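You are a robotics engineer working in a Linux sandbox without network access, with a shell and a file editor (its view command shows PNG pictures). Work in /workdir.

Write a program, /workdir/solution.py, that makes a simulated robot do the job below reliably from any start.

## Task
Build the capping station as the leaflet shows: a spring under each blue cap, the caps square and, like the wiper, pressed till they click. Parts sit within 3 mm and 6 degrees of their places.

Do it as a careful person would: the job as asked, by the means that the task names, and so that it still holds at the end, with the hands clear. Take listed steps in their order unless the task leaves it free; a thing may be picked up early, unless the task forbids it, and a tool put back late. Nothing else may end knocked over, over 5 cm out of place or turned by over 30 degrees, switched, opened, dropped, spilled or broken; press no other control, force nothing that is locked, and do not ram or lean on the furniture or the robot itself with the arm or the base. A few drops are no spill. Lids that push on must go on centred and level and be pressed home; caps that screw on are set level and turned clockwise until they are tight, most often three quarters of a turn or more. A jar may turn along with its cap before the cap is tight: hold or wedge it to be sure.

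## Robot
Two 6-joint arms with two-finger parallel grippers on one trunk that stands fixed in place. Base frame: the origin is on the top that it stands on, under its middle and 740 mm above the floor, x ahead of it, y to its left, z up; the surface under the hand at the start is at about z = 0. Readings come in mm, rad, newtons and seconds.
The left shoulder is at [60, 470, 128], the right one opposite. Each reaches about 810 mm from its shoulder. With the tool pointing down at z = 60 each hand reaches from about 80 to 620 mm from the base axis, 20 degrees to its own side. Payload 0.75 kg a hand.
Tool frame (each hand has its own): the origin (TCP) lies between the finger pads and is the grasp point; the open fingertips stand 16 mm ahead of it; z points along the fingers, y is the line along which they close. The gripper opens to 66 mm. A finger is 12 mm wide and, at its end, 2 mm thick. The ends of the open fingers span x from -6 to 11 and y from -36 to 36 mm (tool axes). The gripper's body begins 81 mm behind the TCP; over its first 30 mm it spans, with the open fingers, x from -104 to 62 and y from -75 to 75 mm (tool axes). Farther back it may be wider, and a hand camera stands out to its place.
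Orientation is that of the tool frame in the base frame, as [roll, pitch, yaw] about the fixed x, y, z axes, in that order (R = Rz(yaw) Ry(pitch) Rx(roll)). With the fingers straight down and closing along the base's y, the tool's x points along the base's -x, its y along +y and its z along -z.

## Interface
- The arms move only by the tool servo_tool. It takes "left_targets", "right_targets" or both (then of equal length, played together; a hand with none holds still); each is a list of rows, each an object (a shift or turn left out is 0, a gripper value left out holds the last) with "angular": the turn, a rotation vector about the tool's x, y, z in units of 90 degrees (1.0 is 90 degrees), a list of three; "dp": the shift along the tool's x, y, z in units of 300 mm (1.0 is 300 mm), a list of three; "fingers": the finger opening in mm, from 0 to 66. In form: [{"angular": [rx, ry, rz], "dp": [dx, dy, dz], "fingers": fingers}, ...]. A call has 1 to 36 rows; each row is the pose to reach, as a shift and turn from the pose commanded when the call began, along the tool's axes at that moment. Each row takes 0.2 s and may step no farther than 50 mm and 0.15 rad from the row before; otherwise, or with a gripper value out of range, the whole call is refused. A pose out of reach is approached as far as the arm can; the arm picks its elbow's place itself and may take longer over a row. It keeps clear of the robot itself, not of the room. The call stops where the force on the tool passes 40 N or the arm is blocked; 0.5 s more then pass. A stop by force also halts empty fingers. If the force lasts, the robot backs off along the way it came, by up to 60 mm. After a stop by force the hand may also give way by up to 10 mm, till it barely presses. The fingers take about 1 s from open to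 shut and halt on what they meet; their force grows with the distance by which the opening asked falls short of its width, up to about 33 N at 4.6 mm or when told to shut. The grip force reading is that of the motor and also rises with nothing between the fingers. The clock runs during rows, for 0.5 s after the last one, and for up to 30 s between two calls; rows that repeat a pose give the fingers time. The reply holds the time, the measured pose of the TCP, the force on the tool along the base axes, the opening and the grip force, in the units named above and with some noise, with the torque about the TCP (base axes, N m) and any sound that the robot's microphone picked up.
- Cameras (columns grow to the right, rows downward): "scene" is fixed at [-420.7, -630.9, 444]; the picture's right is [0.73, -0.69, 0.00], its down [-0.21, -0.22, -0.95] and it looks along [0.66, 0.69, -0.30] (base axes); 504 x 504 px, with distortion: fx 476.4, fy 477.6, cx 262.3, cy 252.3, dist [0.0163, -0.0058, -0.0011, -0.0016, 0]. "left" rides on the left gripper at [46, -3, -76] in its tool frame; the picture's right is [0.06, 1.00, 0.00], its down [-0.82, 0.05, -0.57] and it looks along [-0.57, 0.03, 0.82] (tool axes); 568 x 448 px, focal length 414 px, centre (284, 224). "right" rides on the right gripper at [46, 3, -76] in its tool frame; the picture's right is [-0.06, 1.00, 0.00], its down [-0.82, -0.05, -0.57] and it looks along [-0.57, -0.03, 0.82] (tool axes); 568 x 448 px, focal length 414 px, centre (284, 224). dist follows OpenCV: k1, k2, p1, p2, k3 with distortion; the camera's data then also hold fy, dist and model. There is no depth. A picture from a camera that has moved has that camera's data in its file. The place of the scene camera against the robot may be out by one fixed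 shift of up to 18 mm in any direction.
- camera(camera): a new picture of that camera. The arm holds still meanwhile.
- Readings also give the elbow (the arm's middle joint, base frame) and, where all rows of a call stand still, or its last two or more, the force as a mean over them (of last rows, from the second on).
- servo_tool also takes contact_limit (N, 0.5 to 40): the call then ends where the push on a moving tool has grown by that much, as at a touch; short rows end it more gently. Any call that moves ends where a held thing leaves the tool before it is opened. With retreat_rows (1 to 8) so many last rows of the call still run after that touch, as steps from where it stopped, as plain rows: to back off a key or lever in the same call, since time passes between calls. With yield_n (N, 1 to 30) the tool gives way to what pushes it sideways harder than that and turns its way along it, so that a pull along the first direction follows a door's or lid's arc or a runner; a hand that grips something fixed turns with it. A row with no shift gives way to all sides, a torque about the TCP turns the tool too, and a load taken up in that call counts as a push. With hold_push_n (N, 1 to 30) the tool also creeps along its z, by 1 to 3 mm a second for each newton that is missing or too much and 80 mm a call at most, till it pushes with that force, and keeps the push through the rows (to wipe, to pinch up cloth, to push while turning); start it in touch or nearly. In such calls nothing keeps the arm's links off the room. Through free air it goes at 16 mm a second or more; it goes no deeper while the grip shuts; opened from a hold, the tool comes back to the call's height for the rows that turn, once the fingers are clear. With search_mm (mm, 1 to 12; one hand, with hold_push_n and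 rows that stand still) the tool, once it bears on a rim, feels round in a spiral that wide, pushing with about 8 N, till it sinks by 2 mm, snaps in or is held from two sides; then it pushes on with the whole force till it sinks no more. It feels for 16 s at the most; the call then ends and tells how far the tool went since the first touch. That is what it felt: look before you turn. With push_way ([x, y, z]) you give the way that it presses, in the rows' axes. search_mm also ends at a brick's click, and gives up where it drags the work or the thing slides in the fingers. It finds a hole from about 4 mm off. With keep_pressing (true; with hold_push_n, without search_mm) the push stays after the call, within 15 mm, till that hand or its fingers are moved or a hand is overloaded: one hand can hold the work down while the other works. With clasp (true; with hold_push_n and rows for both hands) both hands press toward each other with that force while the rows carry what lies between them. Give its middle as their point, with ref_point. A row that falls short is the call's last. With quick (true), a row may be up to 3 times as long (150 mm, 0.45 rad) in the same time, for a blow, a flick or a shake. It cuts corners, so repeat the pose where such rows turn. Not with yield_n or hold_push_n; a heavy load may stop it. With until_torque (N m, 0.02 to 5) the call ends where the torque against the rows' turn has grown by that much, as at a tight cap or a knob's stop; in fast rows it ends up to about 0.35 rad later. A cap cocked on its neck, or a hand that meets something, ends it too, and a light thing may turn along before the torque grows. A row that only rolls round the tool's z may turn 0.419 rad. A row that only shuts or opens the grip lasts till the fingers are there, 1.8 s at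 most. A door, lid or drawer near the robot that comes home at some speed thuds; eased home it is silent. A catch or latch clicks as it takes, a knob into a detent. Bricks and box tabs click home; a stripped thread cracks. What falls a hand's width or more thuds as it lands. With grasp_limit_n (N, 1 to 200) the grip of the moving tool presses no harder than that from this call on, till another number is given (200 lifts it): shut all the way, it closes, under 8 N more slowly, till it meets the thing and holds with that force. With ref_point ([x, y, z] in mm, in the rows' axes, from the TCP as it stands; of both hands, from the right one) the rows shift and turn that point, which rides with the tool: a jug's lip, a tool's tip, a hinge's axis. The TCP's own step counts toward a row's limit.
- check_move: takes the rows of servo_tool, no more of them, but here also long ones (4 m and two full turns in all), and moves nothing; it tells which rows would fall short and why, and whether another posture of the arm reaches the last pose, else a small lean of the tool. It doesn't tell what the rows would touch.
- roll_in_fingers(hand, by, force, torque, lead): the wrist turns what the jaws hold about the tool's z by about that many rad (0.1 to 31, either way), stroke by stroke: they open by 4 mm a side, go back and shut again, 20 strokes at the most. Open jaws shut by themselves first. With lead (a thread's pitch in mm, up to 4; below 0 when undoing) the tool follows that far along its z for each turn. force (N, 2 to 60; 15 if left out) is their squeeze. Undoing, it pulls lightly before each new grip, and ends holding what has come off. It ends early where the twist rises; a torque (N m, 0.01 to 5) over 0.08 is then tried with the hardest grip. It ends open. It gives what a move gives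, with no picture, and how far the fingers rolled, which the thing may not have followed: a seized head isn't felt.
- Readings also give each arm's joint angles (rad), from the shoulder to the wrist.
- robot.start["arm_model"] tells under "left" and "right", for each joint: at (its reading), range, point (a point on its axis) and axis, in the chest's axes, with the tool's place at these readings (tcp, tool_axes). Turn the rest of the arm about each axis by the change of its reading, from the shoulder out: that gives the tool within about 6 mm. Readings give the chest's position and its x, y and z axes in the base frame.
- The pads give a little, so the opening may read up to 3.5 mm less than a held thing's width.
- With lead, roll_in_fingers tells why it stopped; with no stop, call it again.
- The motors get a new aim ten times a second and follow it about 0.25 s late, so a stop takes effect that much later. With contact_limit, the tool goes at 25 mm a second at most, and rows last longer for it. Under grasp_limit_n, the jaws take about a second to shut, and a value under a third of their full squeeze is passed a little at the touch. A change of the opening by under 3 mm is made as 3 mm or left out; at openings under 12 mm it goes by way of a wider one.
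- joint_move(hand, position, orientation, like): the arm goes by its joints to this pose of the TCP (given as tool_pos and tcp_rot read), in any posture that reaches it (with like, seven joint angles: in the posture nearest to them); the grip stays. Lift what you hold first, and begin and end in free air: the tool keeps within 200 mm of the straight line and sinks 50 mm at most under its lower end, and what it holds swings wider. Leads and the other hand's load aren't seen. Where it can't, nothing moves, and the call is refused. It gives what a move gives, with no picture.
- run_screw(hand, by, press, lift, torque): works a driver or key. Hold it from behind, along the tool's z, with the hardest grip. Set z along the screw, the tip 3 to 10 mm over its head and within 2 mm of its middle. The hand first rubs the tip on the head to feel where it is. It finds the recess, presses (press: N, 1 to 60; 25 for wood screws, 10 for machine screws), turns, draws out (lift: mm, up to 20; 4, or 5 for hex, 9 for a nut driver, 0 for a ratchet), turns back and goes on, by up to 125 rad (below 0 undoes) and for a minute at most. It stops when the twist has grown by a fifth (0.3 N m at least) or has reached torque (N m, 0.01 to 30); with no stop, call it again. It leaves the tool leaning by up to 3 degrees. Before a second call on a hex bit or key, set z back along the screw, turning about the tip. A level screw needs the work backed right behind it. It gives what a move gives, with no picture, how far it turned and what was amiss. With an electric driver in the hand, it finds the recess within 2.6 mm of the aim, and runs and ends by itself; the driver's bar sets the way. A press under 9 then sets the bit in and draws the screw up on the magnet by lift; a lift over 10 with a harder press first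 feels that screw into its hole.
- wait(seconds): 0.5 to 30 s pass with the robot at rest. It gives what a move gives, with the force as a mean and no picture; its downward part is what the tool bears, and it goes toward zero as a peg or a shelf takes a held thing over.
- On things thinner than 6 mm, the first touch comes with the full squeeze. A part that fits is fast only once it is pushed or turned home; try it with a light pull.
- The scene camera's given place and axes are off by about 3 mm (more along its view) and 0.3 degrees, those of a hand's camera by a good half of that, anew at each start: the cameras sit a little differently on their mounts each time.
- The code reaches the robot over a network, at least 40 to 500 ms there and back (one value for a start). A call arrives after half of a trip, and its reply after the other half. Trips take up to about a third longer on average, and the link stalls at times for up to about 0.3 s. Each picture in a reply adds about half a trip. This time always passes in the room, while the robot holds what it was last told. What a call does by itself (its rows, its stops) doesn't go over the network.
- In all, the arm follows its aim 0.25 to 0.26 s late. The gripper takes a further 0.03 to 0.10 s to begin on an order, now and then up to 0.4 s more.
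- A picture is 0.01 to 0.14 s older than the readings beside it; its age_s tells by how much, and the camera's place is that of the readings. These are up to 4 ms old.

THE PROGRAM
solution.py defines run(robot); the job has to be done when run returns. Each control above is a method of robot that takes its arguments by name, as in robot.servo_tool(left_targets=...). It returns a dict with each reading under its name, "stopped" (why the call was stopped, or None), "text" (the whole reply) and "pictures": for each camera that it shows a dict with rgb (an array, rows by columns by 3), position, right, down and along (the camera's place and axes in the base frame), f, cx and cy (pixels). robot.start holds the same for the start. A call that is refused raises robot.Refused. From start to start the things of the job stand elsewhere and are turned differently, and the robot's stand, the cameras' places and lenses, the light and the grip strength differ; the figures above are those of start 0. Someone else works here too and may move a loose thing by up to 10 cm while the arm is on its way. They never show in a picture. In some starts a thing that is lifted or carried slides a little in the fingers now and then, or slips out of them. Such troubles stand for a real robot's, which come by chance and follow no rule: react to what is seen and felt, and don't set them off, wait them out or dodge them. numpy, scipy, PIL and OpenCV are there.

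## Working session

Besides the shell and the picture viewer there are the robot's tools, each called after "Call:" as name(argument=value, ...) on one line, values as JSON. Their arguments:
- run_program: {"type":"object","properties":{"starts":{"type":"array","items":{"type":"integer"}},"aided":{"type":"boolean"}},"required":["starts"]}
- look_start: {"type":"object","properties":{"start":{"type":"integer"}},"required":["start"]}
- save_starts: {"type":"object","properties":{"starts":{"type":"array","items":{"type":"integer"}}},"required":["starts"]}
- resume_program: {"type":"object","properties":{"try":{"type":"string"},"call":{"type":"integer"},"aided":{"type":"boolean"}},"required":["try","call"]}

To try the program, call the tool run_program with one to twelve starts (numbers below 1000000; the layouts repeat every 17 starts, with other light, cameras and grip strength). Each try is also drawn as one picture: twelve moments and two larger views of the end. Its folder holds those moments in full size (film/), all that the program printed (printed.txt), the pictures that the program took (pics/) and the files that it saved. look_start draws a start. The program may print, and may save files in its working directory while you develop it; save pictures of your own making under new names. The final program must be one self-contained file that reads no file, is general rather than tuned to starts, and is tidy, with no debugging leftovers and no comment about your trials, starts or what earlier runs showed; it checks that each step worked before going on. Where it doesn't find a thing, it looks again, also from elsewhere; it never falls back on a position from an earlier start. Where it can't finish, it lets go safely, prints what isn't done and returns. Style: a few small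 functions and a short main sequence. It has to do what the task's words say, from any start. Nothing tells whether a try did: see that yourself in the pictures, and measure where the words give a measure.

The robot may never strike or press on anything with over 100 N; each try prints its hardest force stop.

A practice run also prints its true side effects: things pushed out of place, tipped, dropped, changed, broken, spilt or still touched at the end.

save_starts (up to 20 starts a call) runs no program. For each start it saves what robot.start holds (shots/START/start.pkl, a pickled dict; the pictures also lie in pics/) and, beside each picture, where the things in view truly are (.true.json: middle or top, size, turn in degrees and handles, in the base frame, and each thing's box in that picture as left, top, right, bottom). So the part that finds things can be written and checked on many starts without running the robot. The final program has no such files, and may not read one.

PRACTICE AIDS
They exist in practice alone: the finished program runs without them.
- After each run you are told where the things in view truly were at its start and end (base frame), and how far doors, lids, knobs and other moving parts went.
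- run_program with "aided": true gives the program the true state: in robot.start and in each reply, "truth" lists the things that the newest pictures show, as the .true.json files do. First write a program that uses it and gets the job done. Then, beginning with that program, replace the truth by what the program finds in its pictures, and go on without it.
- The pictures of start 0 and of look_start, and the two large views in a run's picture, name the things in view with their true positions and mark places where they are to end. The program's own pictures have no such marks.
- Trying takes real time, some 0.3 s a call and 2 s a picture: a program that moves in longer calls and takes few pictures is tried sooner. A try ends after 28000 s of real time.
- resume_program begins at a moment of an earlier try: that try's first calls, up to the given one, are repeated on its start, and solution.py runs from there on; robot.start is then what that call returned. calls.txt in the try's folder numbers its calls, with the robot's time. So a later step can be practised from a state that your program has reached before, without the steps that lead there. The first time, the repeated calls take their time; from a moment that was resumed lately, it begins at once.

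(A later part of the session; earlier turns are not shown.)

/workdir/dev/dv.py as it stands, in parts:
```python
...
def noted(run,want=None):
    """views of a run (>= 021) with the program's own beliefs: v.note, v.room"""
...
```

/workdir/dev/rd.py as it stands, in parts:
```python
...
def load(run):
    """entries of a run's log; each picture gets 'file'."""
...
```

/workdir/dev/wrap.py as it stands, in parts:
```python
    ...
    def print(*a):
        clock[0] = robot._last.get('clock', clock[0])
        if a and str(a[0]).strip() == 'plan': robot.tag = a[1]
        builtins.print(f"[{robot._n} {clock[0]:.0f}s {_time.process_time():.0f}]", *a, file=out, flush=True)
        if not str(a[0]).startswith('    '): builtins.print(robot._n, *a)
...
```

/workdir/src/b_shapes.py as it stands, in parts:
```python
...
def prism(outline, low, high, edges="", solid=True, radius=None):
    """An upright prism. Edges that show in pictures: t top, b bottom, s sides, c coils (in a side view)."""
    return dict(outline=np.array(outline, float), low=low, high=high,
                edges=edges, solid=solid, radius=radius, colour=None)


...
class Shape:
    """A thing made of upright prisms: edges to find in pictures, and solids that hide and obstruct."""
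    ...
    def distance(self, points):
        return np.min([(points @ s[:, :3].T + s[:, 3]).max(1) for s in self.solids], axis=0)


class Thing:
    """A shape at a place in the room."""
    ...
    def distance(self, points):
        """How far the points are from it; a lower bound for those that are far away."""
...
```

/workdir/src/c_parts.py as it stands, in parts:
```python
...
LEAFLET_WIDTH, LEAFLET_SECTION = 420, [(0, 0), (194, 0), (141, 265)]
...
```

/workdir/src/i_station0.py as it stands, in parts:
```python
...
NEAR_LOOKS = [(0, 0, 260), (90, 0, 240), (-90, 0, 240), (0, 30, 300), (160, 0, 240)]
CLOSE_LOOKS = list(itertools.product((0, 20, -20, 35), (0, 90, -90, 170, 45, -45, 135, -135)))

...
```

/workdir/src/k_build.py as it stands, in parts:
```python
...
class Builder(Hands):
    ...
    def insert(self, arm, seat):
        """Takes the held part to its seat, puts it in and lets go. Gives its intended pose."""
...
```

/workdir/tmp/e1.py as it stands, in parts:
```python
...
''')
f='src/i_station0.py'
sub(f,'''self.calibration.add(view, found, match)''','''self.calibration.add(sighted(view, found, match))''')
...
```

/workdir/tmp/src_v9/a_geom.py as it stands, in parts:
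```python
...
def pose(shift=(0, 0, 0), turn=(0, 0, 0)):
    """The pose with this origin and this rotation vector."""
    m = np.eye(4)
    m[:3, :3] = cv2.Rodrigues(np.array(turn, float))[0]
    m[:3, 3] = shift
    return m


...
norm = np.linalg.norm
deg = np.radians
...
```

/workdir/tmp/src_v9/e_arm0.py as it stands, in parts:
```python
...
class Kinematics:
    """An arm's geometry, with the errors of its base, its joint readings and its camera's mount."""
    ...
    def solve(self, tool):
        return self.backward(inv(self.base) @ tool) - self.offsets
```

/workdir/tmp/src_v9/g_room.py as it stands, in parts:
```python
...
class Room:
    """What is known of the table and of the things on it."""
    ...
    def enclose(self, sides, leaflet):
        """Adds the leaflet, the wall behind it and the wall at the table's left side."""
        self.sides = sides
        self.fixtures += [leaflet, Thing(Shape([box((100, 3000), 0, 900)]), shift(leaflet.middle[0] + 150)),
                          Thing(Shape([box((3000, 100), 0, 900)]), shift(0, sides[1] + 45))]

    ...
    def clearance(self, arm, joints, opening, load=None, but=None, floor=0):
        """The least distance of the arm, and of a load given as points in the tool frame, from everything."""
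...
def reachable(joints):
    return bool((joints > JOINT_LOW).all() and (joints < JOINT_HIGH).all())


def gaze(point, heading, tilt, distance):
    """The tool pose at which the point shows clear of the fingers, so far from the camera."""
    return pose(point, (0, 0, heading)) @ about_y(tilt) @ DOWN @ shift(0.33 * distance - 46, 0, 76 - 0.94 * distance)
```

View /workdir/tmp/a.png

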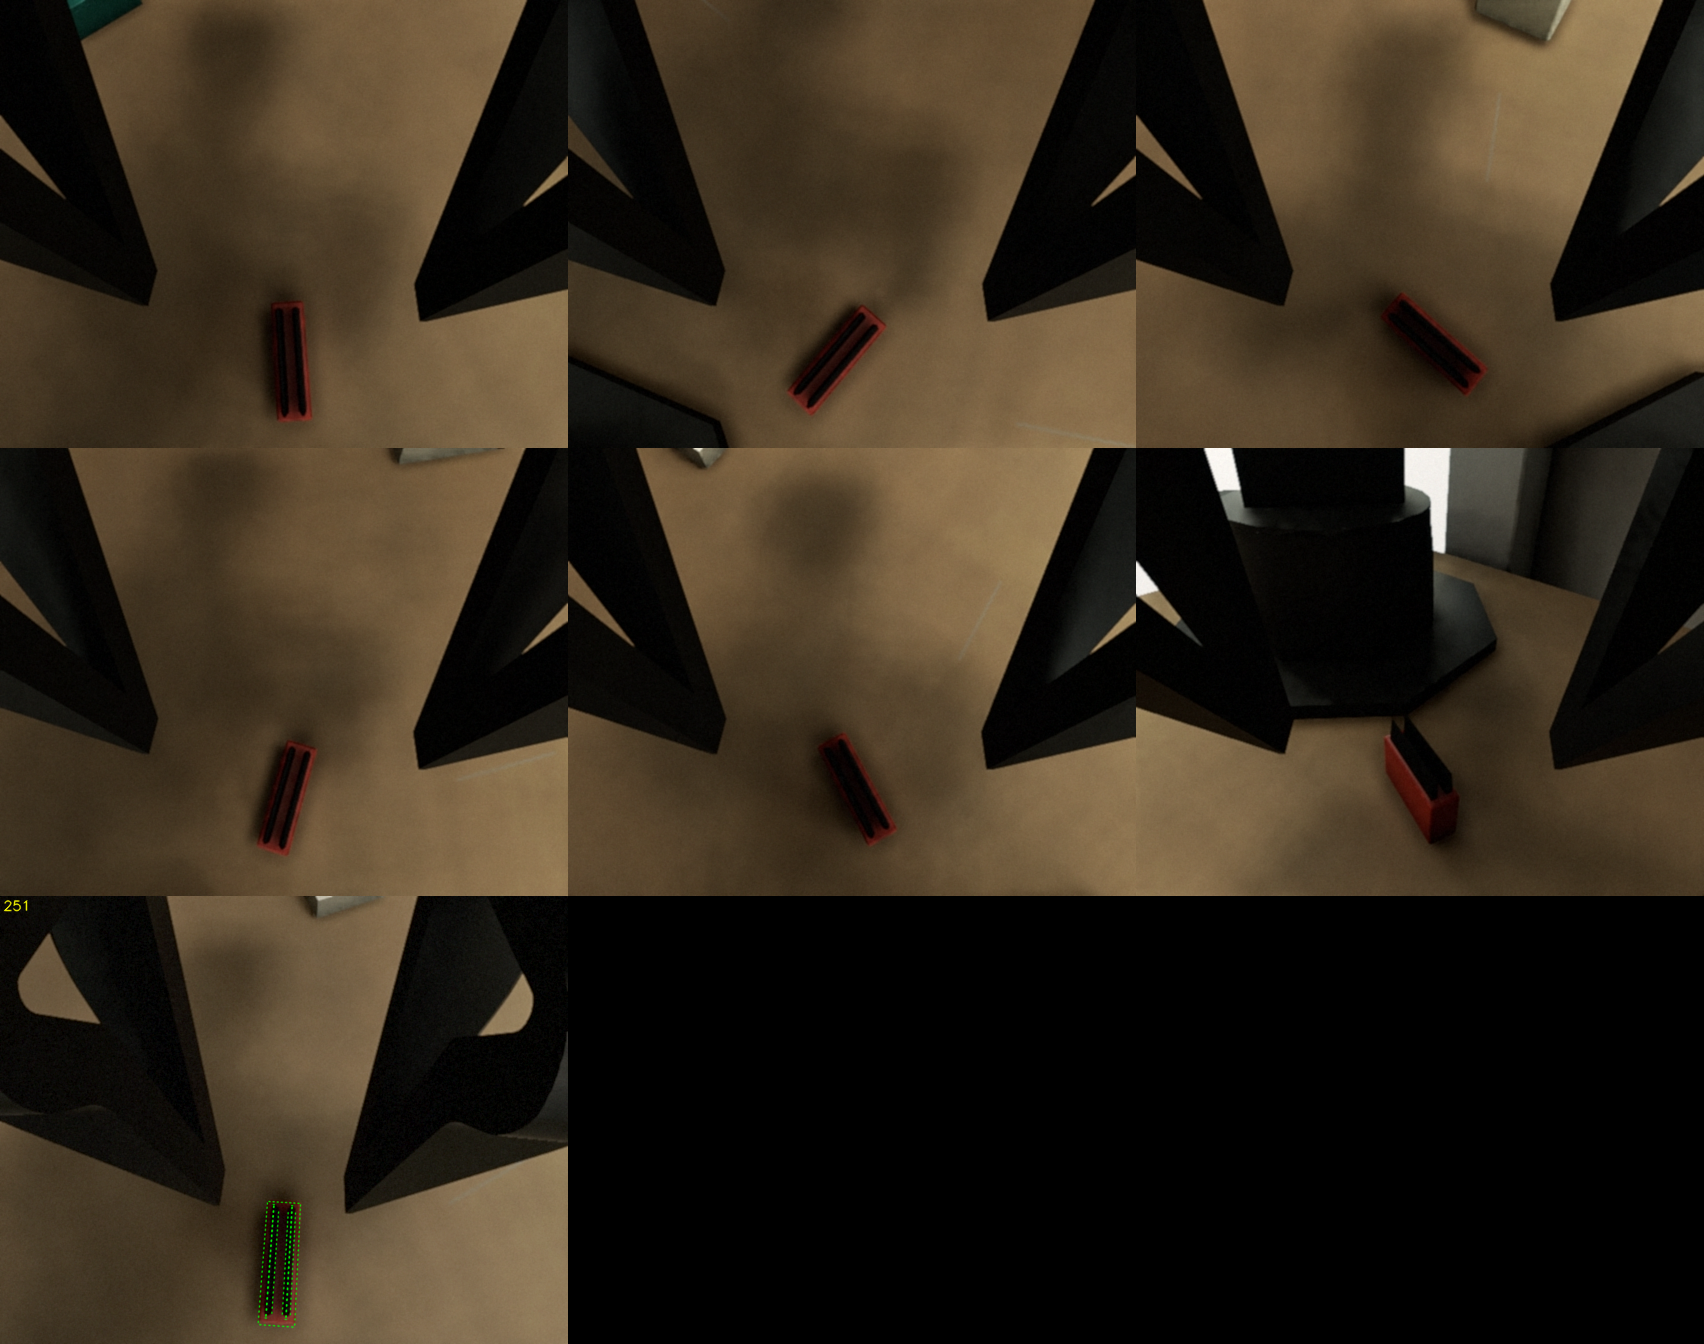

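```bash
cd /workdir && export OMP_NUM_THREADS=1 OPENBLAS_NUM_THREADS=1; cat > tmp/t85.py <<'E'
import sys; sys.path.insert(0,'dev'); from dv import *
v=noted('028_start300',lambda e:e['n']==90)[0]; L=rd.load('028_start300'); arms=[Kinematics(L[0]['rep'],h) for h in('left','right')]
r=Room(arms); r.enclose((-620,600),Thing(Shape([prism(LEAFLET_SECTION,-210,210)]),pose((520,0,0),(np.pi/2,0,0))))
H=(0,90,-90,170,45,-45,135,-135)
for name,order in (('old',list(itertools.product((0,20,-20,35),H))),('new',list(itertools.product((0,-20,45),H))+[(20,0),(20,90)])):
    print(name)
    for x in range(20,500,60):
        row=[]
        for y in range(0,560,60):
            spot=np.array([x,y,10.]); got=[]; D=[]
            if min(t.distance(spot)[0] for t in r.fixtures)<12: row.append('-'.center(20)); continue
            for a in arms:
                dx,dy,_=spot-a.shoulder
                for t,h in order:
                    T=gaze(spot,np.arctan2(dy,dx)+deg(h),deg(t),160); q=a.solve(T)
                    if len(got)<4 and reachable(q) and r.clearance(a,q,66)>20:
                        got.append(t); d=(T@a.mount)[:3,3]-spot; D.append(d/norm(d))
            ang=np.degrees(np.arccos(min(1,D[0]@D[1]))) if len(D)>1 else 0
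            row.append((','.join(map(str,got))+f' {ang:.0f}').center(20))
        print(x,''.join(row))
E
python tmp/t85.py
```

```text
old
20          -              20,35,35 15        20,20,20,-20 1        0,0,0,0 27          0,0,0,0 27        20,20,20,35 1             -                   -                   -                   -          
80  20,-20,-20,-20 39     20,20,20,-20 1        0,0,0,0 27          0,0,0,0 27          0,0,0,0 27        20,20,20,35 1             -                   -                   -                   -          
140     0,0,0,20 15          0,0,0,0 27          0,0,0,0 27          0,0,0,0 27          0,0,0,0 27        20,20,20,-20 1       35,35,35 12              -                   -                   -          
200      0,0,0,0 27          0,0,0,0 27          0,0,0,0 27          0,0,0,0 27          0,0,0,0 27          0,0,0,0 27        20,20,20,-20 1      20,35,35,35 15         35,35 12                0         
260      0,0,0,0 27          0,0,0,0 27          0,0,0,0 27          0,0,0,0 27          0,0,0,0 27          0,0,0,0 27          0,0,0,0 27          0,0,0,0 27        0,20,20,-20 20         20,35 15      
320      0,0,0,0 27          0,0,0,0 27          0,0,0,0 27          0,0,0,0 27          0,0,0,0 27          0,0,0,0 27          0,0,0,0 27          0,0,0,0 27          0,0,0,0 27        20,20,35,35 1    
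380      0,0,0,0 27          0,0,0,0 27          0,0,0,0 27          0,0,0,0 27          0,0,0,0 27          0,0,0,0 27          0,0,0,0 27          0,0,0,0 27          0,0,0,0 27        20,20,35,35 1    
440    20,20,20,-20 1        0,0,0,0 27          0,0,0,0 27          0,0,0,0 27          0,0,0,0 27          0,0,0,0 27          0,0,0,0 27          0,0,0,0 27          0,0,0,0 27         20,35,35 15     
new
20          -                45,45 15       -20,-20,-20,45 28       0,0,0,0 27          0,0,0,0 27         45,45,20 36              -                   -                   -                   -          
80  -20,-20,-20,45 28   -20,-20,-20,45 53       0,0,0,0 27          0,0,0,0 27          0,0,0,0 27        45,45,45,20 19            -                   -                   -                   -          
140     0,0,0,-20 15         0,0,0,0 27          0,0,0,0 27          0,0,0,0 27          0,0,0,0 27       -20,-20,45,45 53      45,45,45 19              -                   -                   -          
200      0,0,0,0 27          0,0,0,0 27          0,0,0,0 27          0,0,0,0 27          0,0,0,0 27          0,0,0,0 27       -20,45,45,45 25      45,45,45,20 19         45,45 19                0         
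260      0,0,0,0 27          0,0,0,0 27          0,0,0,0 27          0,0,0,0 27          0,0,0,0 27          0,0,0,0 27          0,0,0,0 27          0,0,0,0 27        0,-20,45,45 54           45 0        
320      0,0,0,0 27          0,0,0,0 27          0,0,0,0 27          0,0,0,0 27          0,0,0,0 27          0,0,0,0 27          0,0,0,0 27          0,0,0,0 27          0,0,0,0 27           45,45 19      
380      0,0,0,0 27          0,0,0,0 27          0,0,0,0 27          0,0,0,0 27          0,0,0,0 27          0,0,0,0 27          0,0,0,0 27          0,0,0,0 27          0,0,0,0 27         45,45,45 19     
440  -20,-20,-20,45 28       0,0,0,0 27          0,0,0,0 27          0,0,0,0 27          0,0,0,0 27          0,0,0,0 27          0,0,0,0 27          0,0,0,0 27          0,0,0,0 27         45,45,45 19     
```

```bash
cd /workdir && export OMP_NUM_THREADS=1 OPENBLAS_NUM_THREADS=1; python - <<'E'
import sys; sys.path.insert(0,'dev'); from sub import sub
sub('src/i_station0.py','itertools.product((0, 20, -20, 35), (0, 90','itertools.product((0, -20, 45, 20), (0, 90')
E
python tmp/t69.py 028 | tail -n 25; cat dev/mk.sh; dev/mk.sh src/*.py dev/log.py dev/wrap.py
```

```text
138
first [-3.6  -3.07 -1.96 -0.25  0.38  0.82  1.62  2.22  2.66]
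relax [-1.59 -1.38 -0.72 -0.29 -0.17 -0.    0.4   0.71  0.72]
close [-0.59 -0.35 -0.11 -0.    0.1   0.2   0.69  1.16  2.31]
last [-3.95 -1.94 -1.43 -0.32  0.33  0.88  1.91  3.09  6.91]
lateral x,y [0.01 0.01 0.04 0.27 0.63 1.07 2.29 4.68 7.68] [0.   0.01 0.03 0.3  0.59 1.04 1.85 2.99 5.85]
028_start301 pad 0 193 [1.43 1.93 2.63]
028_start302 wiper 0 581 [ 1.91  3.51 -2.3  -1.61 -1.51]
028_start302 cap 0 250 [2.66 2.87 2.55 3.26 2.96 2.87 3.26]
028_start302 cap 0 550 [-3.6  -4.1  -2.49 -3.59 -1.07 -4.37 -3.15 -4.15 -3.95]
028_start303 wiper 0 231 [1.97 1.99 2.78]
028_start303 spring 0 500 [-2.1  -2.07 -1.65 -1.23 -1.14]
028_start305 spring 0 558 [-2.91 -2.99  2.42  2.63  1.12  0.25  0.25]
028_start305 cap 15 601 [-3.17 -3.79  1.81  1.6   1.8 ]
028_start309 spring 0 546 [-2.49 -2.54 -0.72 -0.41 -0.32]
028_start315 pad 0 547 [-2.02 -2.02  0.59  0.48  2.79]
028_start315 funnel 0 479 [-1.95 -2.22 -0.52 -0.32  0.39]
028_start315 cap 0 533 [-1.92 -2.41 -2.27 -1.98 -1.98]
028_start316 wiper 0 583 [0.59 4.28 4.26 5.55 3.95 6.33 5.12 5.7  6.91]
028_start316 spring 0 543 [-2.69 -2.89  0.73  0.93  1.03]
#!/bin/bash
# mk.sh files... -> solution.py
cd /workdir; cat "$@" > solution.py; python -m py_compile solution.py && wc -l solution.py
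1655 solution.py
```

```bash
cd /workdir && export OMP_NUM_THREADS=1 OPENBLAS_NUM_THREADS=1; awk -F'[][ ]' '$2>215 && $2<300' runs/028_start316/debug.txt | cut -c1-200; cat tmp/t50.py
```

```text
[218 693s 85]     in hand 0.88 [ 0.36 -0.02 -0.06 -0.4   0.09 -0.27] 0.88 34.4
[218 693s 85]     station 0.93 [-0.25  0.03 -0.46 -0.02 -0.   -0.01]
[219 703s 85]     settle [ 0.47 -0.24  0.42] [ 1.52  0.09 -1.68 -1.59  0.69  1.44] [0. 0. 0. 0. 0. 0.]
[220 706s 85]     down 15.0 [-0.25 -0.78 16.02] 1.8 False
[221 708s 85]     down 10.5 [-0.37 -0.71 11.04] 1.1 False
[222 710s 85]     down 6.0 [-0.1  -0.92  6.85] 1.8 False
[223 711s 85]     down 1.5 [-0.55 -0.42  1.75] 1.5 False
[224 713s 85]     down -3 [-0.07 -0.48 -0.35] 8.6 False
[225 713s 86]     in hand 0.91 [ 0.23 -0.05 -0.46 -0.27  0.33  0.08] 0.91 34.7
[230 713s 86]     check 1.0 [ 0.23 -0.19  0.    0.33 -0.24 -0.02]
[230 713s 86]     plan funnel True left [100.31 290.98   0.  ] 47 65 6.1 0
[232 713s 86]     see funnel 0.97 [ 0.29  0.17  0.13  0.07 -0.09  0.1 ]
[233 731s 87]     settle [ 1.26 -1.62  2.09] [ 6.36 -5.96 -4.09 -1.99  0.86  7.  ] [0. 0. 0. 0. 0. 0.]
[234 734s 87]     settle [ 0.44 -1.61  1.14] [-0.92  1.04 -5.42  1.07  1.42  5.07] [-2.54  2.38  1.63  0.8  -0.34 -2.8 ]
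[235 736s 87]     settle [1.44 1.07 0.14] [ 5.89 -5.35  3.33  3.5  -0.76  4.5 ] [-2.18  1.97  3.8   0.37 -0.91 -4.83]
[236 739s 87]     settle [ 0.36 -1.54  0.84] [-1.63  1.32 -4.41  1.47  0.04 -3.87] [-4.53  4.11  2.47 -1.03 -0.61 -6.63]
[237 742s 87]     settle [-0.41 -0.54 -0.26] [-4.52 -0.26  1.24  1.61 -4.07 -7.8 ] [-3.88  3.58  4.23 -1.62 -0.62 -5.08]
[238 742s 87]     see funnel 0.93 [-0.1  -0.06 -0.94 -0.01 -0.01 -0.16]
[241 751s 88]     at grasp [-1.16 -0.49  1.05  0.13 -0.05 -0.1 ] opening 46.5
[244 751s 89]     in hand 0.76 [-0.86 -0.07 -0.64  0.26 -0.34 -0.11] 0.71 46.5
[244 751s 89]     station 0.88 [-0.41  0.06 -0.08 -0.   -0.02 -0.  ]
[245 765s 89]     settle [-2.   -0.83 -1.67] [-3.55  5.4  -1.38 -3.76  2.48 -7.  ] [-3.88  3.58  4.23 -1.62 -0.62 -5.08]
[246 768s 89]     settle [-0.68  0.01 -2.32] [-3.73  3.46  3.71  4.38 -5.62  0.14] [-2.46  1.42  4.78 -0.11 -1.62 -2.28]
[247 770s 89]     settle [-1.51 -0.05 -0.61] [-2.51  0.36  1.84 -1.57  0.57  2.05] [-0.97  0.03  3.3  -1.86  0.63 -2.34]
[248 773s 89]     settle [-0.71 -0.91  0.05] [-3.43  0.08 -0.33  1.06 -0.99 -4.06] [ 0.04 -0.11  2.56 -1.24  0.4  -3.16]
[249 776s 89]     settle [ 0.9  -0.3  -0.54] [-0.24  2.87 -2.17  3.36 -0.89 -6.95] [ 1.41 -0.14  2.7  -1.66  0.8  -1.53]
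[250 778s 89]     down 11.0 [-0.91 -0.27 11.7 ] 1.9 False
[251 780s 89]     down 6.5 [-0.99  0.06  6.14] 1.3 False
[252 782s 89]     down 2.0 [-0.77 -0.29  2.12] 1.4 False
[253 784s 89]     down -3 [-0.46 -0.82  0.21] 8.7 False
[254 784s 90]     in hand 0.83 [ 0.11 -0.03 -0.12  0.1  -0.26 -0.05] 0.83 46.5
[259 784s 90]     check 0.96 [-0.97  0.42 -0.2  -0.16 -0.2   0.07]
[259 784s 90]     plan wiper True left [437.39  30.49   0.3 ] 40 58 2.9 0
[262 784s 91]     see wiper 0.87 [ 0.65  1.64 -0.29 -0.06 -0.01  0.12]
[263 807s 91]     settle [-0.78  0.19 -3.9 ] [-0.22  5.25  2.91 -1.61 -2.05  1.35] [ 1.51 -1.29  3.56 -3.01  1.15  1.25]
[264 810s 91]     settle [-0.87  1.13 -5.67] [-0.15  3.4  12.41  0.75 -7.63  3.41] [ 1.59 -3.39  2.4  -2.36  1.97  0.71]
[265 813s 91]     settle [ 0.14 -0.27  1.96] [  1.08   3.7  -13.66  -3.29  11.25  -1.53] [ 1.65 -4.75 -2.56 -2.66  5.03 -0.65]
[266 813s 91]     see wiper 0.83 [-0.27  0.64 -0.17 -0.09  0.    0.12]
[267 817s 92]     settle [-0.78  1.4  -4.92] [ 0.8   0.28 15.82 -0.69 -9.33  2.57] [ 1.65 -4.75 -2.56 -2.66  5.03 -0.65]
[268 820s 92]     settle [-0.58  0.25 -1.25] [ 0.66 -0.01  4.16 -3.13 -1.72 -2.58] [ 1.33 -4.86 -8.   -2.39  8.   -1.68]
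[269 820s 92]     see wiper 0.83 [ 0.36 -0.37  0.01 -0.1   0.   -0.13]
[278 840s 93]     at grasp [ 3.85  1.26  6.89 -0.63  1.48  0.24] opening 38.9
[281 840s 94]     in hand 0.96 [ 0.83  0.    0.36 -0.55  0.09  0.07] 0.96 38.9
[281 840s 94]     station 0.82 [-0.45  0.47  0.15 -0.03  0.05 -0.06]
[282 854s 94]     settle [ 0.69 -1.62  4.82] [-1.04 -7.65 -6.04  1.    5.3  -3.44] [ 1.33 -4.86 -8.   -2.39  8.   -1.68]
[283 857s 94]     settle [ 0.9  -1.71  2.68] [-0.58 -1.49 -7.66  0.7   4.38 -2.67] [ 1.75 -1.8  -5.58 -2.79  5.88 -0.31]
[284 860s 94]     settle [ 0.06 -2.05  1.64] [ -2.9    2.68 -10.3    1.12   7.3   -3.14] [ 1.98 -1.2  -2.52 -3.07  4.13  0.76]
[285 863s 94]     settle [0.04 2.12 0.32] [ 2.4  -1.74  1.59  0.59  5.93  4.65] [ 3.14 -2.28  1.6  -3.51  1.21  2.02]
[286 866s 94]     settle [ 0.86 -0.31  0.75] [ 2.72 -2.78  1.52 -2.68 -4.15 -0.39] [ 2.18 -1.58  0.96 -3.75 -1.17  0.16]
[287 868s 94]     down 5.5 [-0.19  1.2   7.03] 2.7 False
[288 870s 94]     down -0.5 [0.02 1.23 0.58] 0.9 False
[289 870s 95]     in hand 0.96 [ 0.15 -0.15 -1.17  0.1   0.5   0.05] 0.96 38.9
[290 874s 95]     press 14 [278.11 102.65  46.72] -1.3 False
[291 877s 95]     press 20 [278.31 102.55  44.85] -4.1 True
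[296 877s 95]     check 0.95 [-0.19  0.54  0.3  -0.09 -0.12  0.29]
[296 877s 95]     plan sled True left [415.43 397.85   0.  ] 40 58 2.0 0
[298 877s 96]     see sled 0.96 [-0.51 -0.12 -0.67 -0.04  0.22 -0.01]
[299 893s 96]     settle [0.45 0.51 0.39] [ 3.16 -2.07  1.36 -3.08 -3.18  3.41] [ 1.09 -0.47  0.36 -2.68  0.49  0.31]
import sys; sys.path.insert(0,'dev'); import rd, numpy as np, re
L=rd.load(sys.argv[1]); a,b=int(sys.argv[2]),int(sys.argv[3])
for e in L:
    if a<=e['n']<=b and e['name']!='note':
        kw={k:(len(v) if isinstance(v,list) and k.endswith('targets') else v) for k,v in e['kw'].items()}
        t=e['rep'].get('text','')
        print(e['n'],e['name'],kw, e['rep'].get('stopped')); 
        if e['name']!='camera': print('    ',t[:int(sys.argv[4]) if len(sys.argv)>4 else 600].replace('\n',' | '))
```

Call:
run_program(starts=[313,400,401,402,403,404,405,406,407,408,409], aided=false)

```text
start 313: the program ran to its end; ended at 1432 s after 488 calls; force stops 0; side effects: none; picture: runs/029_start313/film.png
truly, at the start (base frame, mm): lift gear middle [383.0, -100.0, 11.0], turned -87.0 degrees; waste ink pad middle [133.0, 317.0, 17.0], turned -163.0 degrees; spittoon funnel middle [79.0, 208.0, 15.0], turned -62.0 degrees; cap sled middle [503.0, 300.0, 17.0], turned -158.0 degrees; cap spring middle [207.0, 5.0, 8.0], turned -55.0 degrees; cap spring middle [353.0, -32.0, 8.0], turned 141.0 degrees; cap spring middle [310.0, -150.0, 8.0], turned -166.0 degrees; cap spring middle [171.0, -151.0, 8.0], turned -165.0 degrees; nozzle wiper middle [348.0, 303.0, 16.0], turned -47.0 degrees; nozzle cap middle [188.0, -194.0, 9.0], turned 125.0 degrees; nozzle cap middle [244.0, -347.0, 9.0], turned 87.0 degrees; nozzle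 cap middle [381.0, 92.0, 9.0], turned -12.0 degrees; nozzle cap middle [221.0, -287.0, 9.0], turned -154.0 degrees; peg strip middle [375.0, -255.0, 8.0], turned -90.0 degrees; station leaflet middle [540.0, -96.0, 133.0], turned -83.0 degrees
truly, at the end (base frame, mm): lift gear middle [249.0, -19.0, 21.0], turned -91.0 degrees; spittoon funnel middle [284.0, 107.0, 45.0], turned 90.0 degrees; cap sled middle [289.0, -19.0, 36.0], turned 90.0 degrees; cap spring middle [289.0, -54.0, 39.0], turned -15.0 degrees; cap spring middle [289.0, -31.0, 39.0], turned -163.0 degrees; cap spring middle [289.0, -7.0, 39.0], turned -124.0 degrees; nozzle wiper middle [285.0, 63.0, 26.0], turned -90.0 degrees; nozzle cap middle [289.0, -55.0, 55.0], turned 90.0 degrees; nozzle cap middle [289.0, -31.0, 55.0], turned 90.0 degrees; nozzle cap middle [289.0, 17.0, 55.0], turned 90.0 degrees; nozzle cap middle [289.0, -7.0, 55.0], turned -90.0 degrees; peg strip middle [375.0, -255.0, 8.0], turned -90.0 degrees; station leaflet middle [540.0, -96.0, 133.0], turned -83.0 degrees
484 The capping station is built.

start 400: the program ran to its end; ended at 1100 s after 455 calls; force stops 0; side effects: none; picture: runs/029_start400/film.png
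truly, at the start (base frame, mm): lift gear middle [410.0, -247.0, 11.0], turned 73.0 degrees; waste ink pad middle [371.0, 19.0, 17.0], turned -28.0 degrees; spittoon funnel middle [386.0, 118.0, 15.0], turned -107.0 degrees; cap sled middle [315.0, 404.0, 17.0], turned 60.0 degrees; cap spring middle [213.0, -413.0, 8.0], turned 52.0 degrees; cap spring middle [341.0, -162.0, 8.0], turned -66.0 degrees; cap spring middle [389.0, -55.0, 8.0], turned 69.0 degrees; nozzle wiper middle [294.0, 265.0, 16.0], turned -53.0 degrees; nozzle cap middle [187.0, -244.0, 9.0], turned -174.0 degrees; nozzle cap middle [250.0, -274.0, 9.0], turned -79.0 degrees; nozzle cap middle [148.0, -289.0, 9.0], turned 25.0 degrees; nozzle cap middle [436.0, -91.0, 9.0], turned -131.0 degrees; peg strip middle [325.0, -305.0, 8.0], turned -90.0 degrees; station leaflet middle [578.0, -53.0, 133.0], turned -92.0 degrees
truly, at the end (base frame, mm): lift gear middle [199.0, -69.0, 21.0], turned 97.0 degrees; waste ink pad middle [235.0, 57.0, 27.0], turned 90.0 degrees; spittoon funnel middle [235.0, 56.0, 45.0], turned -90.0 degrees; cap sled middle [239.0, -70.0, 36.0], turned 90.0 degrees; nozzle wiper middle [235.0, 13.0, 26.0], turned -90.0 degrees; nozzle cap middle [239.0, -82.0, 55.0], turned -90.0 degrees; nozzle cap middle [239.0, -58.0, 55.0], turned -90.0 degrees; nozzle cap middle [239.0, -34.0, 55.0], turned 91.0 degrees; nozzle cap middle [239.0, -106.0, 55.0], turned -90.0 degrees; peg strip middle [325.0, -305.0, 8.0], turned -90.0 degrees
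451 The capping station is built.

start 401: the program ran to its end; ended at 1717 s after 607 calls; force stops 0; side effects: none; picture: runs/029_start401/film.png
truly, at the start (base frame, mm): lift gear middle [154.0, 7.0, 11.0], turned -141.0 degrees; waste ink pad middle [333.0, 298.0, 17.0], turned -82.0 degrees; spittoon funnel middle [107.0, 293.0, 15.0], turned 109.0 degrees; cap sled middle [423.0, 401.0, 17.0], turned 143.0 degrees; cap spring middle [387.0, 43.0, 8.0], turned 64.0 degrees; cap spring middle [273.0, -229.0, 8.0], turned 65.0 degrees; cap spring middle [401.0, -265.0, 6.0], turned -141.0 degrees; cap spring middle [99.0, -36.0, 8.0], turned -168.0 degrees; nozzle wiper middle [443.0, 34.0, 16.0], turned -172.0 degrees; nozzle cap middle [317.0, -381.0, 9.0], turned -83.0 degrees; nozzle cap middle [231.0, -101.0, 9.0], turned -29.0 degrees; nozzle cap middle [402.0, 131.0, 9.0], turned 75.0 degrees; nozzle cap middle [218.0, -297.0, 9.0], turned -85.0 degrees; peg strip middle [394.0, -209.0, 8.0], turned -55.0 degrees; station leaflet middle [603.0, 99.0, 133.0], turned -86.0 degrees
truly, at the end (base frame, mm): lift gear middle [249.0, 31.0, 21.0], turned -146.0 degrees; spittoon funnel middle [286.0, 157.0, 45.0], turned 90.0 degrees; cap sled middle [289.0, 30.0, 36.0], turned 90.0 degrees; cap spring middle [288.0, 66.0, 39.0], turned 22.0 degrees; cap spring middle [289.0, 18.0, 39.0], turned 109.0 degrees; cap spring middle [289.0, -5.0, 39.0], turned 10.0 degrees; cap spring middle [289.0, 43.0, 39.0], turned 143.0 degrees; nozzle wiper middle [285.0, 113.0, 26.0], turned -90.0 degrees; nozzle cap middle [289.0, 18.0, 55.0], turned -90.0 degrees; nozzle cap middle [289.0, -6.0, 55.0], turned -90.0 degrees; nozzle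 cap middle [289.0, 66.0, 55.0], turned 90.0 degrees; nozzle cap middle [289.0, 42.0, 55.0], turned -90.0 degrees; peg strip middle [394.0, -209.0, 8.0], turned -55.0 degrees
603 The capping station is built.

start 402: the program ran to its end; ended at 1270 s after 527 calls; force stops 0; side effects: none; picture: runs/029_start402/film.png
truly, at the start (base frame, mm): lift gear middle [192.0, -230.0, 11.0], turned -20.0 degrees; waste ink pad middle [212.0, 214.0, 17.0], turned 172.0 degrees; spittoon funnel middle [408.0, 426.0, 15.0], turned 13.0 degrees; cap sled middle [389.0, 262.0, 17.0], turned -85.0 degrees; cap spring middle [382.0, 42.0, 8.0], turned -17.0 degrees; cap spring middle [427.0, -404.0, 8.0], turned -175.0 degrees; cap spring middle [286.0, -41.0, 18.0], turned -131.0 degrees; nozzle wiper middle [200.0, 393.0, 16.0], turned 69.0 degrees; nozzle cap middle [203.0, -400.0, 9.0], turned -125.0 degrees; nozzle cap middle [288.0, -234.0, 9.0], turned -20.0 degrees; nozzle cap middle [271.0, -354.0, 9.0], turned -173.0 degrees; nozzle cap middle [246.0, -199.0, 9.0], turned -176.0 degrees; peg strip middle [375.0, -255.0, 8.0], turned -90.0 degrees
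truly, at the end (base frame, mm): lift gear middle [249.0, -19.0, 21.0], turned -14.0 degrees; waste ink pad middle [285.0, 107.0, 27.0], turned -90.0 degrees; spittoon funnel middle [285.0, 107.0, 45.0], turned 90.0 degrees; cap sled middle [289.0, -19.0, 36.0], turned -90.0 degrees; cap spring middle [289.0, -56.0, 39.0], turned -172.0 degrees; cap spring middle [289.0, -31.0, 39.0], turned 102.0 degrees; cap spring middle [288.0, -8.0, 39.0], turned -67.0 degrees; cap spring middle [288.0, 16.0, 39.0], turned -80.0 degrees; nozzle wiper middle [285.0, 63.0, 26.0], turned -90.0 degrees; nozzle cap middle [289.0, -55.0, 55.0], turned 90.0 degrees; nozzle cap middle [289.0, -31.0, 55.0], turned 90.0 degrees; nozzle cap middle [289.0, 17.0, 55.0], turned -90.0 degrees; nozzle cap middle [289.0, -7.0, 55.0], turned -90.0 degrees; peg strip middle [375.0, -255.0, 8.0], turned -90.0 degrees
522 The capping station is built.

start 403: the program ran to its end; ended at 1091 s after 453 calls; force stops 0; side effects: none; picture: runs/029_start403/film.png
truly, at the start (base frame, mm): lift gear middle [302.0, -234.0, 11.0], turned -107.0 degrees; waste ink pad middle [128.0, 286.0, 17.0], turned -131.0 degrees; spittoon funnel middle [81.0, 178.0, 15.0], turned 120.0 degrees; cap sled middle [435.0, 149.0, 17.0], turned 88.0 degrees; cap spring middle [245.0, -158.0, 8.0], turned 114.0 degrees; cap spring middle [278.0, -75.0, 8.0], turned -167.0 degrees; cap spring middle [368.0, -396.0, 8.0], turned 32.0 degrees; cap spring middle [421.0, -33.0, 8.0], turned 158.0 degrees; nozzle wiper middle [458.0, 273.0, 16.0], turned -75.0 degrees; nozzle cap middle [448.0, -96.0, 9.0], turned 49.0 degrees; nozzle cap middle [250.0, -116.0, 9.0], turned -26.0 degrees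; nozzle cap middle [377.0, 114.0, 9.0], turned 161.0 degrees; nozzle cap middle [366.0, -86.0, 9.0], turned 80.0 degrees; peg strip middle [375.0, -205.0, 8.0], turned -90.0 degrees; station leaflet middle [601.0, 70.0, 133.0], turned -91.0 degrees
truly, at the end (base frame, mm): lift gear middle [249.0, 31.0, 21.0], turned -91.0 degrees; spittoon funnel middle [285.0, 157.0, 45.0], turned -90.0 degrees; cap sled middle [289.0, 31.0, 36.0], turned 90.0 degrees; cap spring middle [288.0, -5.0, 39.0], turned 115.0 degrees; cap spring middle [289.0, 20.0, 39.0], turned -169.0 degrees; cap spring middle [289.0, 43.0, 39.0], turned 84.0 degrees; nozzle wiper middle [285.0, 113.0, 26.0], turned -89.0 degrees; nozzle cap middle [289.0, 43.0, 55.0], turned -90.0 degrees; nozzle cap middle [289.0, 19.0, 55.0], turned 90.0 degrees; nozzle cap middle [289.0, 67.0, 55.0], turned 90.0 degrees; nozzle cap middle [289.0, -5.0, 55.0], turned -90.0 degrees; peg strip middle [375.0, -205.0, 8.0], turned -90.0 degrees
448 The capping station is built.

start 404: the program ran to its end; ended at 1222 s after 489 calls; force stops 0; side effects: none; picture: runs/029_start404/film.png
truly, at the start (base frame, mm): lift gear middle [201.0, -163.0, 11.0], turned 31.0 degrees; waste ink pad middle [188.0, 374.0, 17.0], turned -15.0 degrees; spittoon funnel middle [418.0, 185.0, 15.0], turned -51.0 degrees; cap sled middle [287.0, 280.0, 17.0], turned 179.0 degrees; cap spring middle [435.0, -276.0, 8.0], turned -108.0 degrees; cap spring middle [353.0, -411.0, 8.0], turned 31.0 degrees; cap spring middle [408.0, 108.0, 8.0], turned 142.0 degrees; cap spring middle [169.0, -42.0, 8.0], turned -114.0 degrees; nozzle wiper middle [432.0, 24.0, 16.0], turned -30.0 degrees; nozzle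 cap middle [32.0, -190.0, 9.0], turned 100.0 degrees; nozzle cap middle [443.0, -77.0, 9.0], turned 73.0 degrees; nozzle cap middle [294.0, -385.0, 9.0], turned -139.0 degrees; nozzle cap middle [445.0, -165.0, 9.0], turned -122.0 degrees; peg strip middle [375.0, -255.0, 8.0], turned -90.0 degrees; station leaflet middle [607.0, -20.0, 133.0], turned -95.0 degrees
truly, at the end (base frame, mm): lift gear middle [249.0, -19.0, 21.0], turned 29.0 degrees; waste ink pad middle [285.0, 107.0, 27.0], turned -90.0 degrees; spittoon funnel middle [285.0, 107.0, 45.0], turned -90.0 degrees; cap sled middle [289.0, -19.0, 36.0], turned 90.0 degrees; cap spring middle [289.0, -31.0, 39.0], turned -95.0 degrees; cap spring middle [289.0, -7.0, 39.0], turned 97.0 degrees; cap spring middle [289.0, -55.0, 39.0], turned -8.0 degrees; cap spring middle [290.0, 17.0, 39.0], turned -84.0 degrees; nozzle wiper middle [285.0, 63.0, 26.0], turned 90.0 degrees; nozzle cap middle [289.0, 17.0, 55.0], turned 89.0 degrees; nozzle cap middle [289.0, -31.0, 55.0], turned 90.0 degrees; nozzle cap middle [289.0, -55.0, 55.0], turned 90.0 degrees; nozzle cap middle [289.0, -7.0, 55.0], turned -90.0 degrees; peg strip middle [375.0, -255.0, 8.0], turned -90.0 degrees
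420 Trying again: the cap or something beside it has moved
484 The capping station is built.

start 405: the program ran to its end; ended at 1327 s after 515 calls; force stops 0; side effects: none; picture: runs/029_start405/film.png
truly, at the start (base frame, mm): lift gear middle [126.0, -290.0, 11.0], turned 131.0 degrees; waste ink pad middle [390.0, 117.0, 17.0], turned 2.0 degrees; spittoon funnel middle [262.0, 226.0, 15.0], turned 167.0 degrees; cap sled middle [392.0, 322.0, 17.0], turned 161.0 degrees; cap spring middle [65.0, -125.0, 8.0], turned 173.0 degrees; cap spring middle [434.0, -223.0, 6.0], turned 101.0 degrees; cap spring middle [306.0, -56.0, 18.0], turned -145.0 degrees; cap spring middle [357.0, -300.0, 8.0], turned 14.0 degrees; nozzle wiper middle [184.0, 280.0, 16.0], turned -158.0 degrees; nozzle cap middle [248.0, -153.0, 9.0], turned 44.0 degrees; nozzle cap middle [414.0, -415.0, 9.0], turned 128.0 degrees; nozzle cap middle [207.0, -216.0, 9.0], turned -59.0 degrees; nozzle cap middle [303.0, -168.0, 9.0], turned -59.0 degrees; peg strip middle [453.0, -189.0, 8.0], turned -71.0 degrees; station leaflet middle [624.0, 29.0, 133.0], turned -90.0 degrees
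truly, at the end (base frame, mm): lift gear middle [249.0, -19.0, 21.0], turned 128.0 degrees; waste ink pad middle [285.0, 107.0, 27.0], turned 90.0 degrees; spittoon funnel middle [284.0, 107.0, 45.0], turned -90.0 degrees; cap sled middle [289.0, -19.0, 36.0], turned 90.0 degrees; cap spring middle [290.0, -55.0, 39.0], turned 73.0 degrees; nozzle wiper middle [285.0, 63.0, 26.0], turned 90.0 degrees; nozzle cap middle [289.0, 17.0, 55.0], turned 90.0 degrees; nozzle cap middle [289.0, -31.0, 55.0], turned -90.0 degrees; nozzle cap middle [289.0, -7.0, 55.0], turned -90.0 degrees; nozzle cap middle [289.0, -55.0, 55.0], turned -90.0 degrees; peg strip middle [453.0, -189.0, 8.0], turned -71.0 degrees
511 The capping station is built.

start 406: the program ran to its end; ended at 1391 s after 487 calls; force stops 0; side effects: none; picture: runs/029_start406/film.png
truly, at the start (base frame, mm): lift gear middle [380.0, -112.0, 11.0], turned -148.0 degrees; waste ink pad middle [442.0, 122.0, 17.0], turned 23.0 degrees; spittoon funnel middle [86.0, 293.0, 15.0], turned 111.0 degrees; cap sled middle [219.0, 235.0, 17.0], turned -72.0 degrees; cap spring middle [195.0, -119.0, 8.0], turned 120.0 degrees; nozzle wiper middle [485.0, 331.0, 16.0], turned 17.0 degrees; nozzle cap middle [88.0, -268.0, 9.0], turned 71.0 degrees; nozzle cap middle [176.0, -306.0, 9.0], turned -42.0 degrees; nozzle cap middle [82.0, -179.0, 9.0], turned -154.0 degrees; nozzle cap middle [436.0, -354.0, 9.0], turned 63.0 degrees; peg strip middle [375.0, -255.0, 8.0], turned -90.0 degrees
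truly, at the end (base frame, mm): lift gear middle [249.0, -19.0, 21.0], turned -143.0 degrees; spittoon funnel middle [286.0, 107.0, 45.0], turned -90.0 degrees; cap sled middle [289.0, -19.0, 36.0], turned -90.0 degrees; nozzle wiper middle [285.0, 63.0, 26.0], turned -90.0 degrees; nozzle cap middle [289.0, 17.0, 55.0], turned 90.0 degrees; nozzle cap middle [289.0, -55.0, 55.0], turned -90.0 degrees; nozzle cap middle [289.0, -7.0, 55.0], turned -90.0 degrees; nozzle cap middle [289.0, -31.0, 55.0], turned 90.0 degrees; peg strip middle [375.0, -255.0, 8.0], turned -90.0 degrees
483 The capping station is built.

start 407: the program ran to its end; ended at 1187 s after 470 calls; force stops 0; side effects: none; picture: runs/029_start407/film.png
truly, at the start (base frame, mm): waste ink pad middle [433.0, 419.0, 17.0], turned 140.0 degrees; spittoon funnel middle [160.0, 300.0, 15.0], turned -45.0 degrees; cap sled middle [347.0, 307.0, 17.0], turned 89.0 degrees; cap spring middle [277.0, -44.0, 14.0], turned 108.0 degrees; cap spring middle [420.0, -188.0, 8.0], turned -99.0 degrees; cap spring middle [371.0, -35.0, 8.0], turned 173.0 degrees; nozzle wiper middle [272.0, 382.0, 16.0], turned -22.0 degrees; nozzle cap middle [428.0, -233.0, 9.0], turned -30.0 degrees; nozzle cap middle [455.0, -19.0, 9.0], turned 164.0 degrees; nozzle cap middle [398.0, 49.0, 9.0], turned -54.0 degrees; nozzle cap middle [509.0, -343.0, 9.0], turned 4.0 degrees; peg strip middle [375.0, -205.0, 8.0], turned -90.0 degrees; station leaflet middle [597.0, 54.0, 133.0], turned -92.0 degrees
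truly, at the end (base frame, mm): lift gear middle [249.0, 31.0, 21.0], turned -78.0 degrees; spittoon funnel middle [286.0, 157.0, 45.0], turned 90.0 degrees; cap sled middle [289.0, 31.0, 36.0], turned 90.0 degrees; cap spring middle [289.0, 43.0, 39.0], turned 12.0 degrees; cap spring middle [290.0, -5.0, 39.0], turned -71.0 degrees; cap spring middle [289.0, 19.0, 39.0], turned 158.0 degrees; nozzle wiper middle [285.0, 113.0, 26.0], turned -90.0 degrees; nozzle cap middle [289.0, 19.0, 55.0], turned 90.0 degrees; nozzle cap middle [289.0, -5.0, 55.0], turned -90.0 degrees; nozzle cap middle [289.0, 67.0, 55.0], turned -90.0 degrees; nozzle cap middle [289.0, 43.0, 55.0], turned -90.0 degrees; peg strip middle [375.0, -205.0, 8.0], turned -90.0 degrees
465 The capping station is built.

start 408: the program ran to its end; ended at 1111 s after 461 calls; force stops 0; side effects: none; picture: runs/029_start408/film.png
truly, at the start (base frame, mm): lift gear middle [144.0, -7.0, 11.0], turned -115.0 degrees; waste ink pad middle [435.0, 43.0, 17.0], turned -146.0 degrees; spittoon funnel middle [127.0, 322.0, 15.0], turned 64.0 degrees; cap sled middle [84.0, 102.0, 17.0], turned -99.0 degrees; cap spring middle [264.0, 204.0, 8.0], turned 101.0 degrees; cap spring middle [255.0, -128.0, 8.0], turned -20.0 degrees; cap spring middle [423.0, -57.0, 8.0], turned 28.0 degrees; cap spring middle [365.0, -93.0, 8.0], turned 170.0 degrees; nozzle wiper middle [342.0, 280.0, 16.0], turned 140.0 degrees; nozzle cap middle [288.0, -259.0, 9.0], turned 89.0 degrees; nozzle cap middle [427.0, -114.0, 9.0], turned 60.0 degrees; nozzle cap middle [507.0, -269.0, 9.0], turned 34.0 degrees; nozzle cap middle [222.0, -195.0, 9.0], turned -78.0 degrees; peg strip middle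 [375.0, -255.0, 8.0], turned -90.0 degrees; station leaflet middle [619.0, 59.0, 133.0], turned -87.0 degrees
truly, at the end (base frame, mm): lift gear middle [249.0, -19.0, 21.0], turned -107.0 degrees; waste ink pad middle [285.0, 107.0, 27.0], turned -90.0 degrees; spittoon funnel middle [286.0, 108.0, 45.0], turned 90.0 degrees; cap sled middle [289.0, -19.0, 36.0], turned -90.0 degrees; cap spring middle [289.0, 17.0, 39.0], turned 177.0 degrees; nozzle wiper middle [285.0, 63.0, 26.0], turned 90.0 degrees; nozzle cap middle [289.0, -55.0, 55.0], turned 90.0 degrees; nozzle cap middle [289.0, -7.0, 55.0], turned 90.0 degrees; nozzle cap middle [289.0, 17.0, 55.0], turned 90.0 degrees; nozzle cap middle [289.0, -31.0, 55.0], turned -90.0 degrees; peg strip middle [375.0, -255.0, 8.0], turned -90.0 degrees
457 The capping station is built.

start 409: the program ran to its end; ended at 1264 s after 490 calls; force stops 0; side effects: none; picture: runs/029_start409/film.png
truly, at the start (base frame, mm): lift gear middle [414.0, -32.0, 11.0], turned 115.0 degrees; waste ink pad middle [105.0, 26.0, 17.0], turned 138.0 degrees; spittoon funnel middle [398.0, 265.0, 15.0], turned 72.0 degrees; cap sled middle [211.0, 279.0, 17.0], turned -176.0 degrees; cap spring middle [341.0, 54.0, 14.0], turned -75.0 degrees; cap spring middle [286.0, -245.0, 8.0], turned -51.0 degrees; cap spring middle [96.0, -183.0, 8.0], turned 66.0 degrees; cap spring middle [164.0, -101.0, 8.0], turned -95.0 degrees; nozzle wiper middle [436.0, 411.0, 16.0], turned 81.0 degrees; nozzle cap middle [236.0, -278.0, 9.0], turned 61.0 degrees; nozzle cap middle [42.0, -260.0, 9.0], turned 116.0 degrees; nozzle cap middle [459.0, 142.0, 9.0], turned -58.0 degrees; nozzle cap middle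 [320.0, -164.0, 9.0], turned -41.0 degrees; peg strip middle [375.0, -255.0, 8.0], turned -90.0 degrees; station leaflet middle [614.0, -77.0, 133.0], turned -91.0 degrees
truly, at the end (base frame, mm): lift gear middle [249.0, -19.0, 21.0], turned 139.0 degrees; spittoon funnel middle [284.0, 107.0, 45.0], turned 90.0 degrees; cap sled middle [289.0, -19.0, 36.0], turned 90.0 degrees; cap spring middle [289.0, -55.0, 39.0], turned -37.0 degrees; cap spring middle [288.0, -7.0, 39.0], turned 8.0 degrees; cap spring middle [288.0, -31.0, 39.0], turned -135.0 degrees; nozzle wiper middle [285.0, 63.0, 26.0], turned -90.0 degrees; nozzle cap middle [289.0, -7.0, 55.0], turned 91.0 degrees; nozzle cap middle [289.0, -31.0, 55.0], turned 90.0 degrees; nozzle cap middle [289.0, 17.0, 55.0], turned -90.0 degrees; nozzle cap middle [289.0, -55.0, 55.0], turned -90.0 degrees; peg strip middle [375.0, -255.0, 8.0], turned -90.0 degrees
138 Trying again: the spring or something beside it has moved
486 The capping station is built.
```

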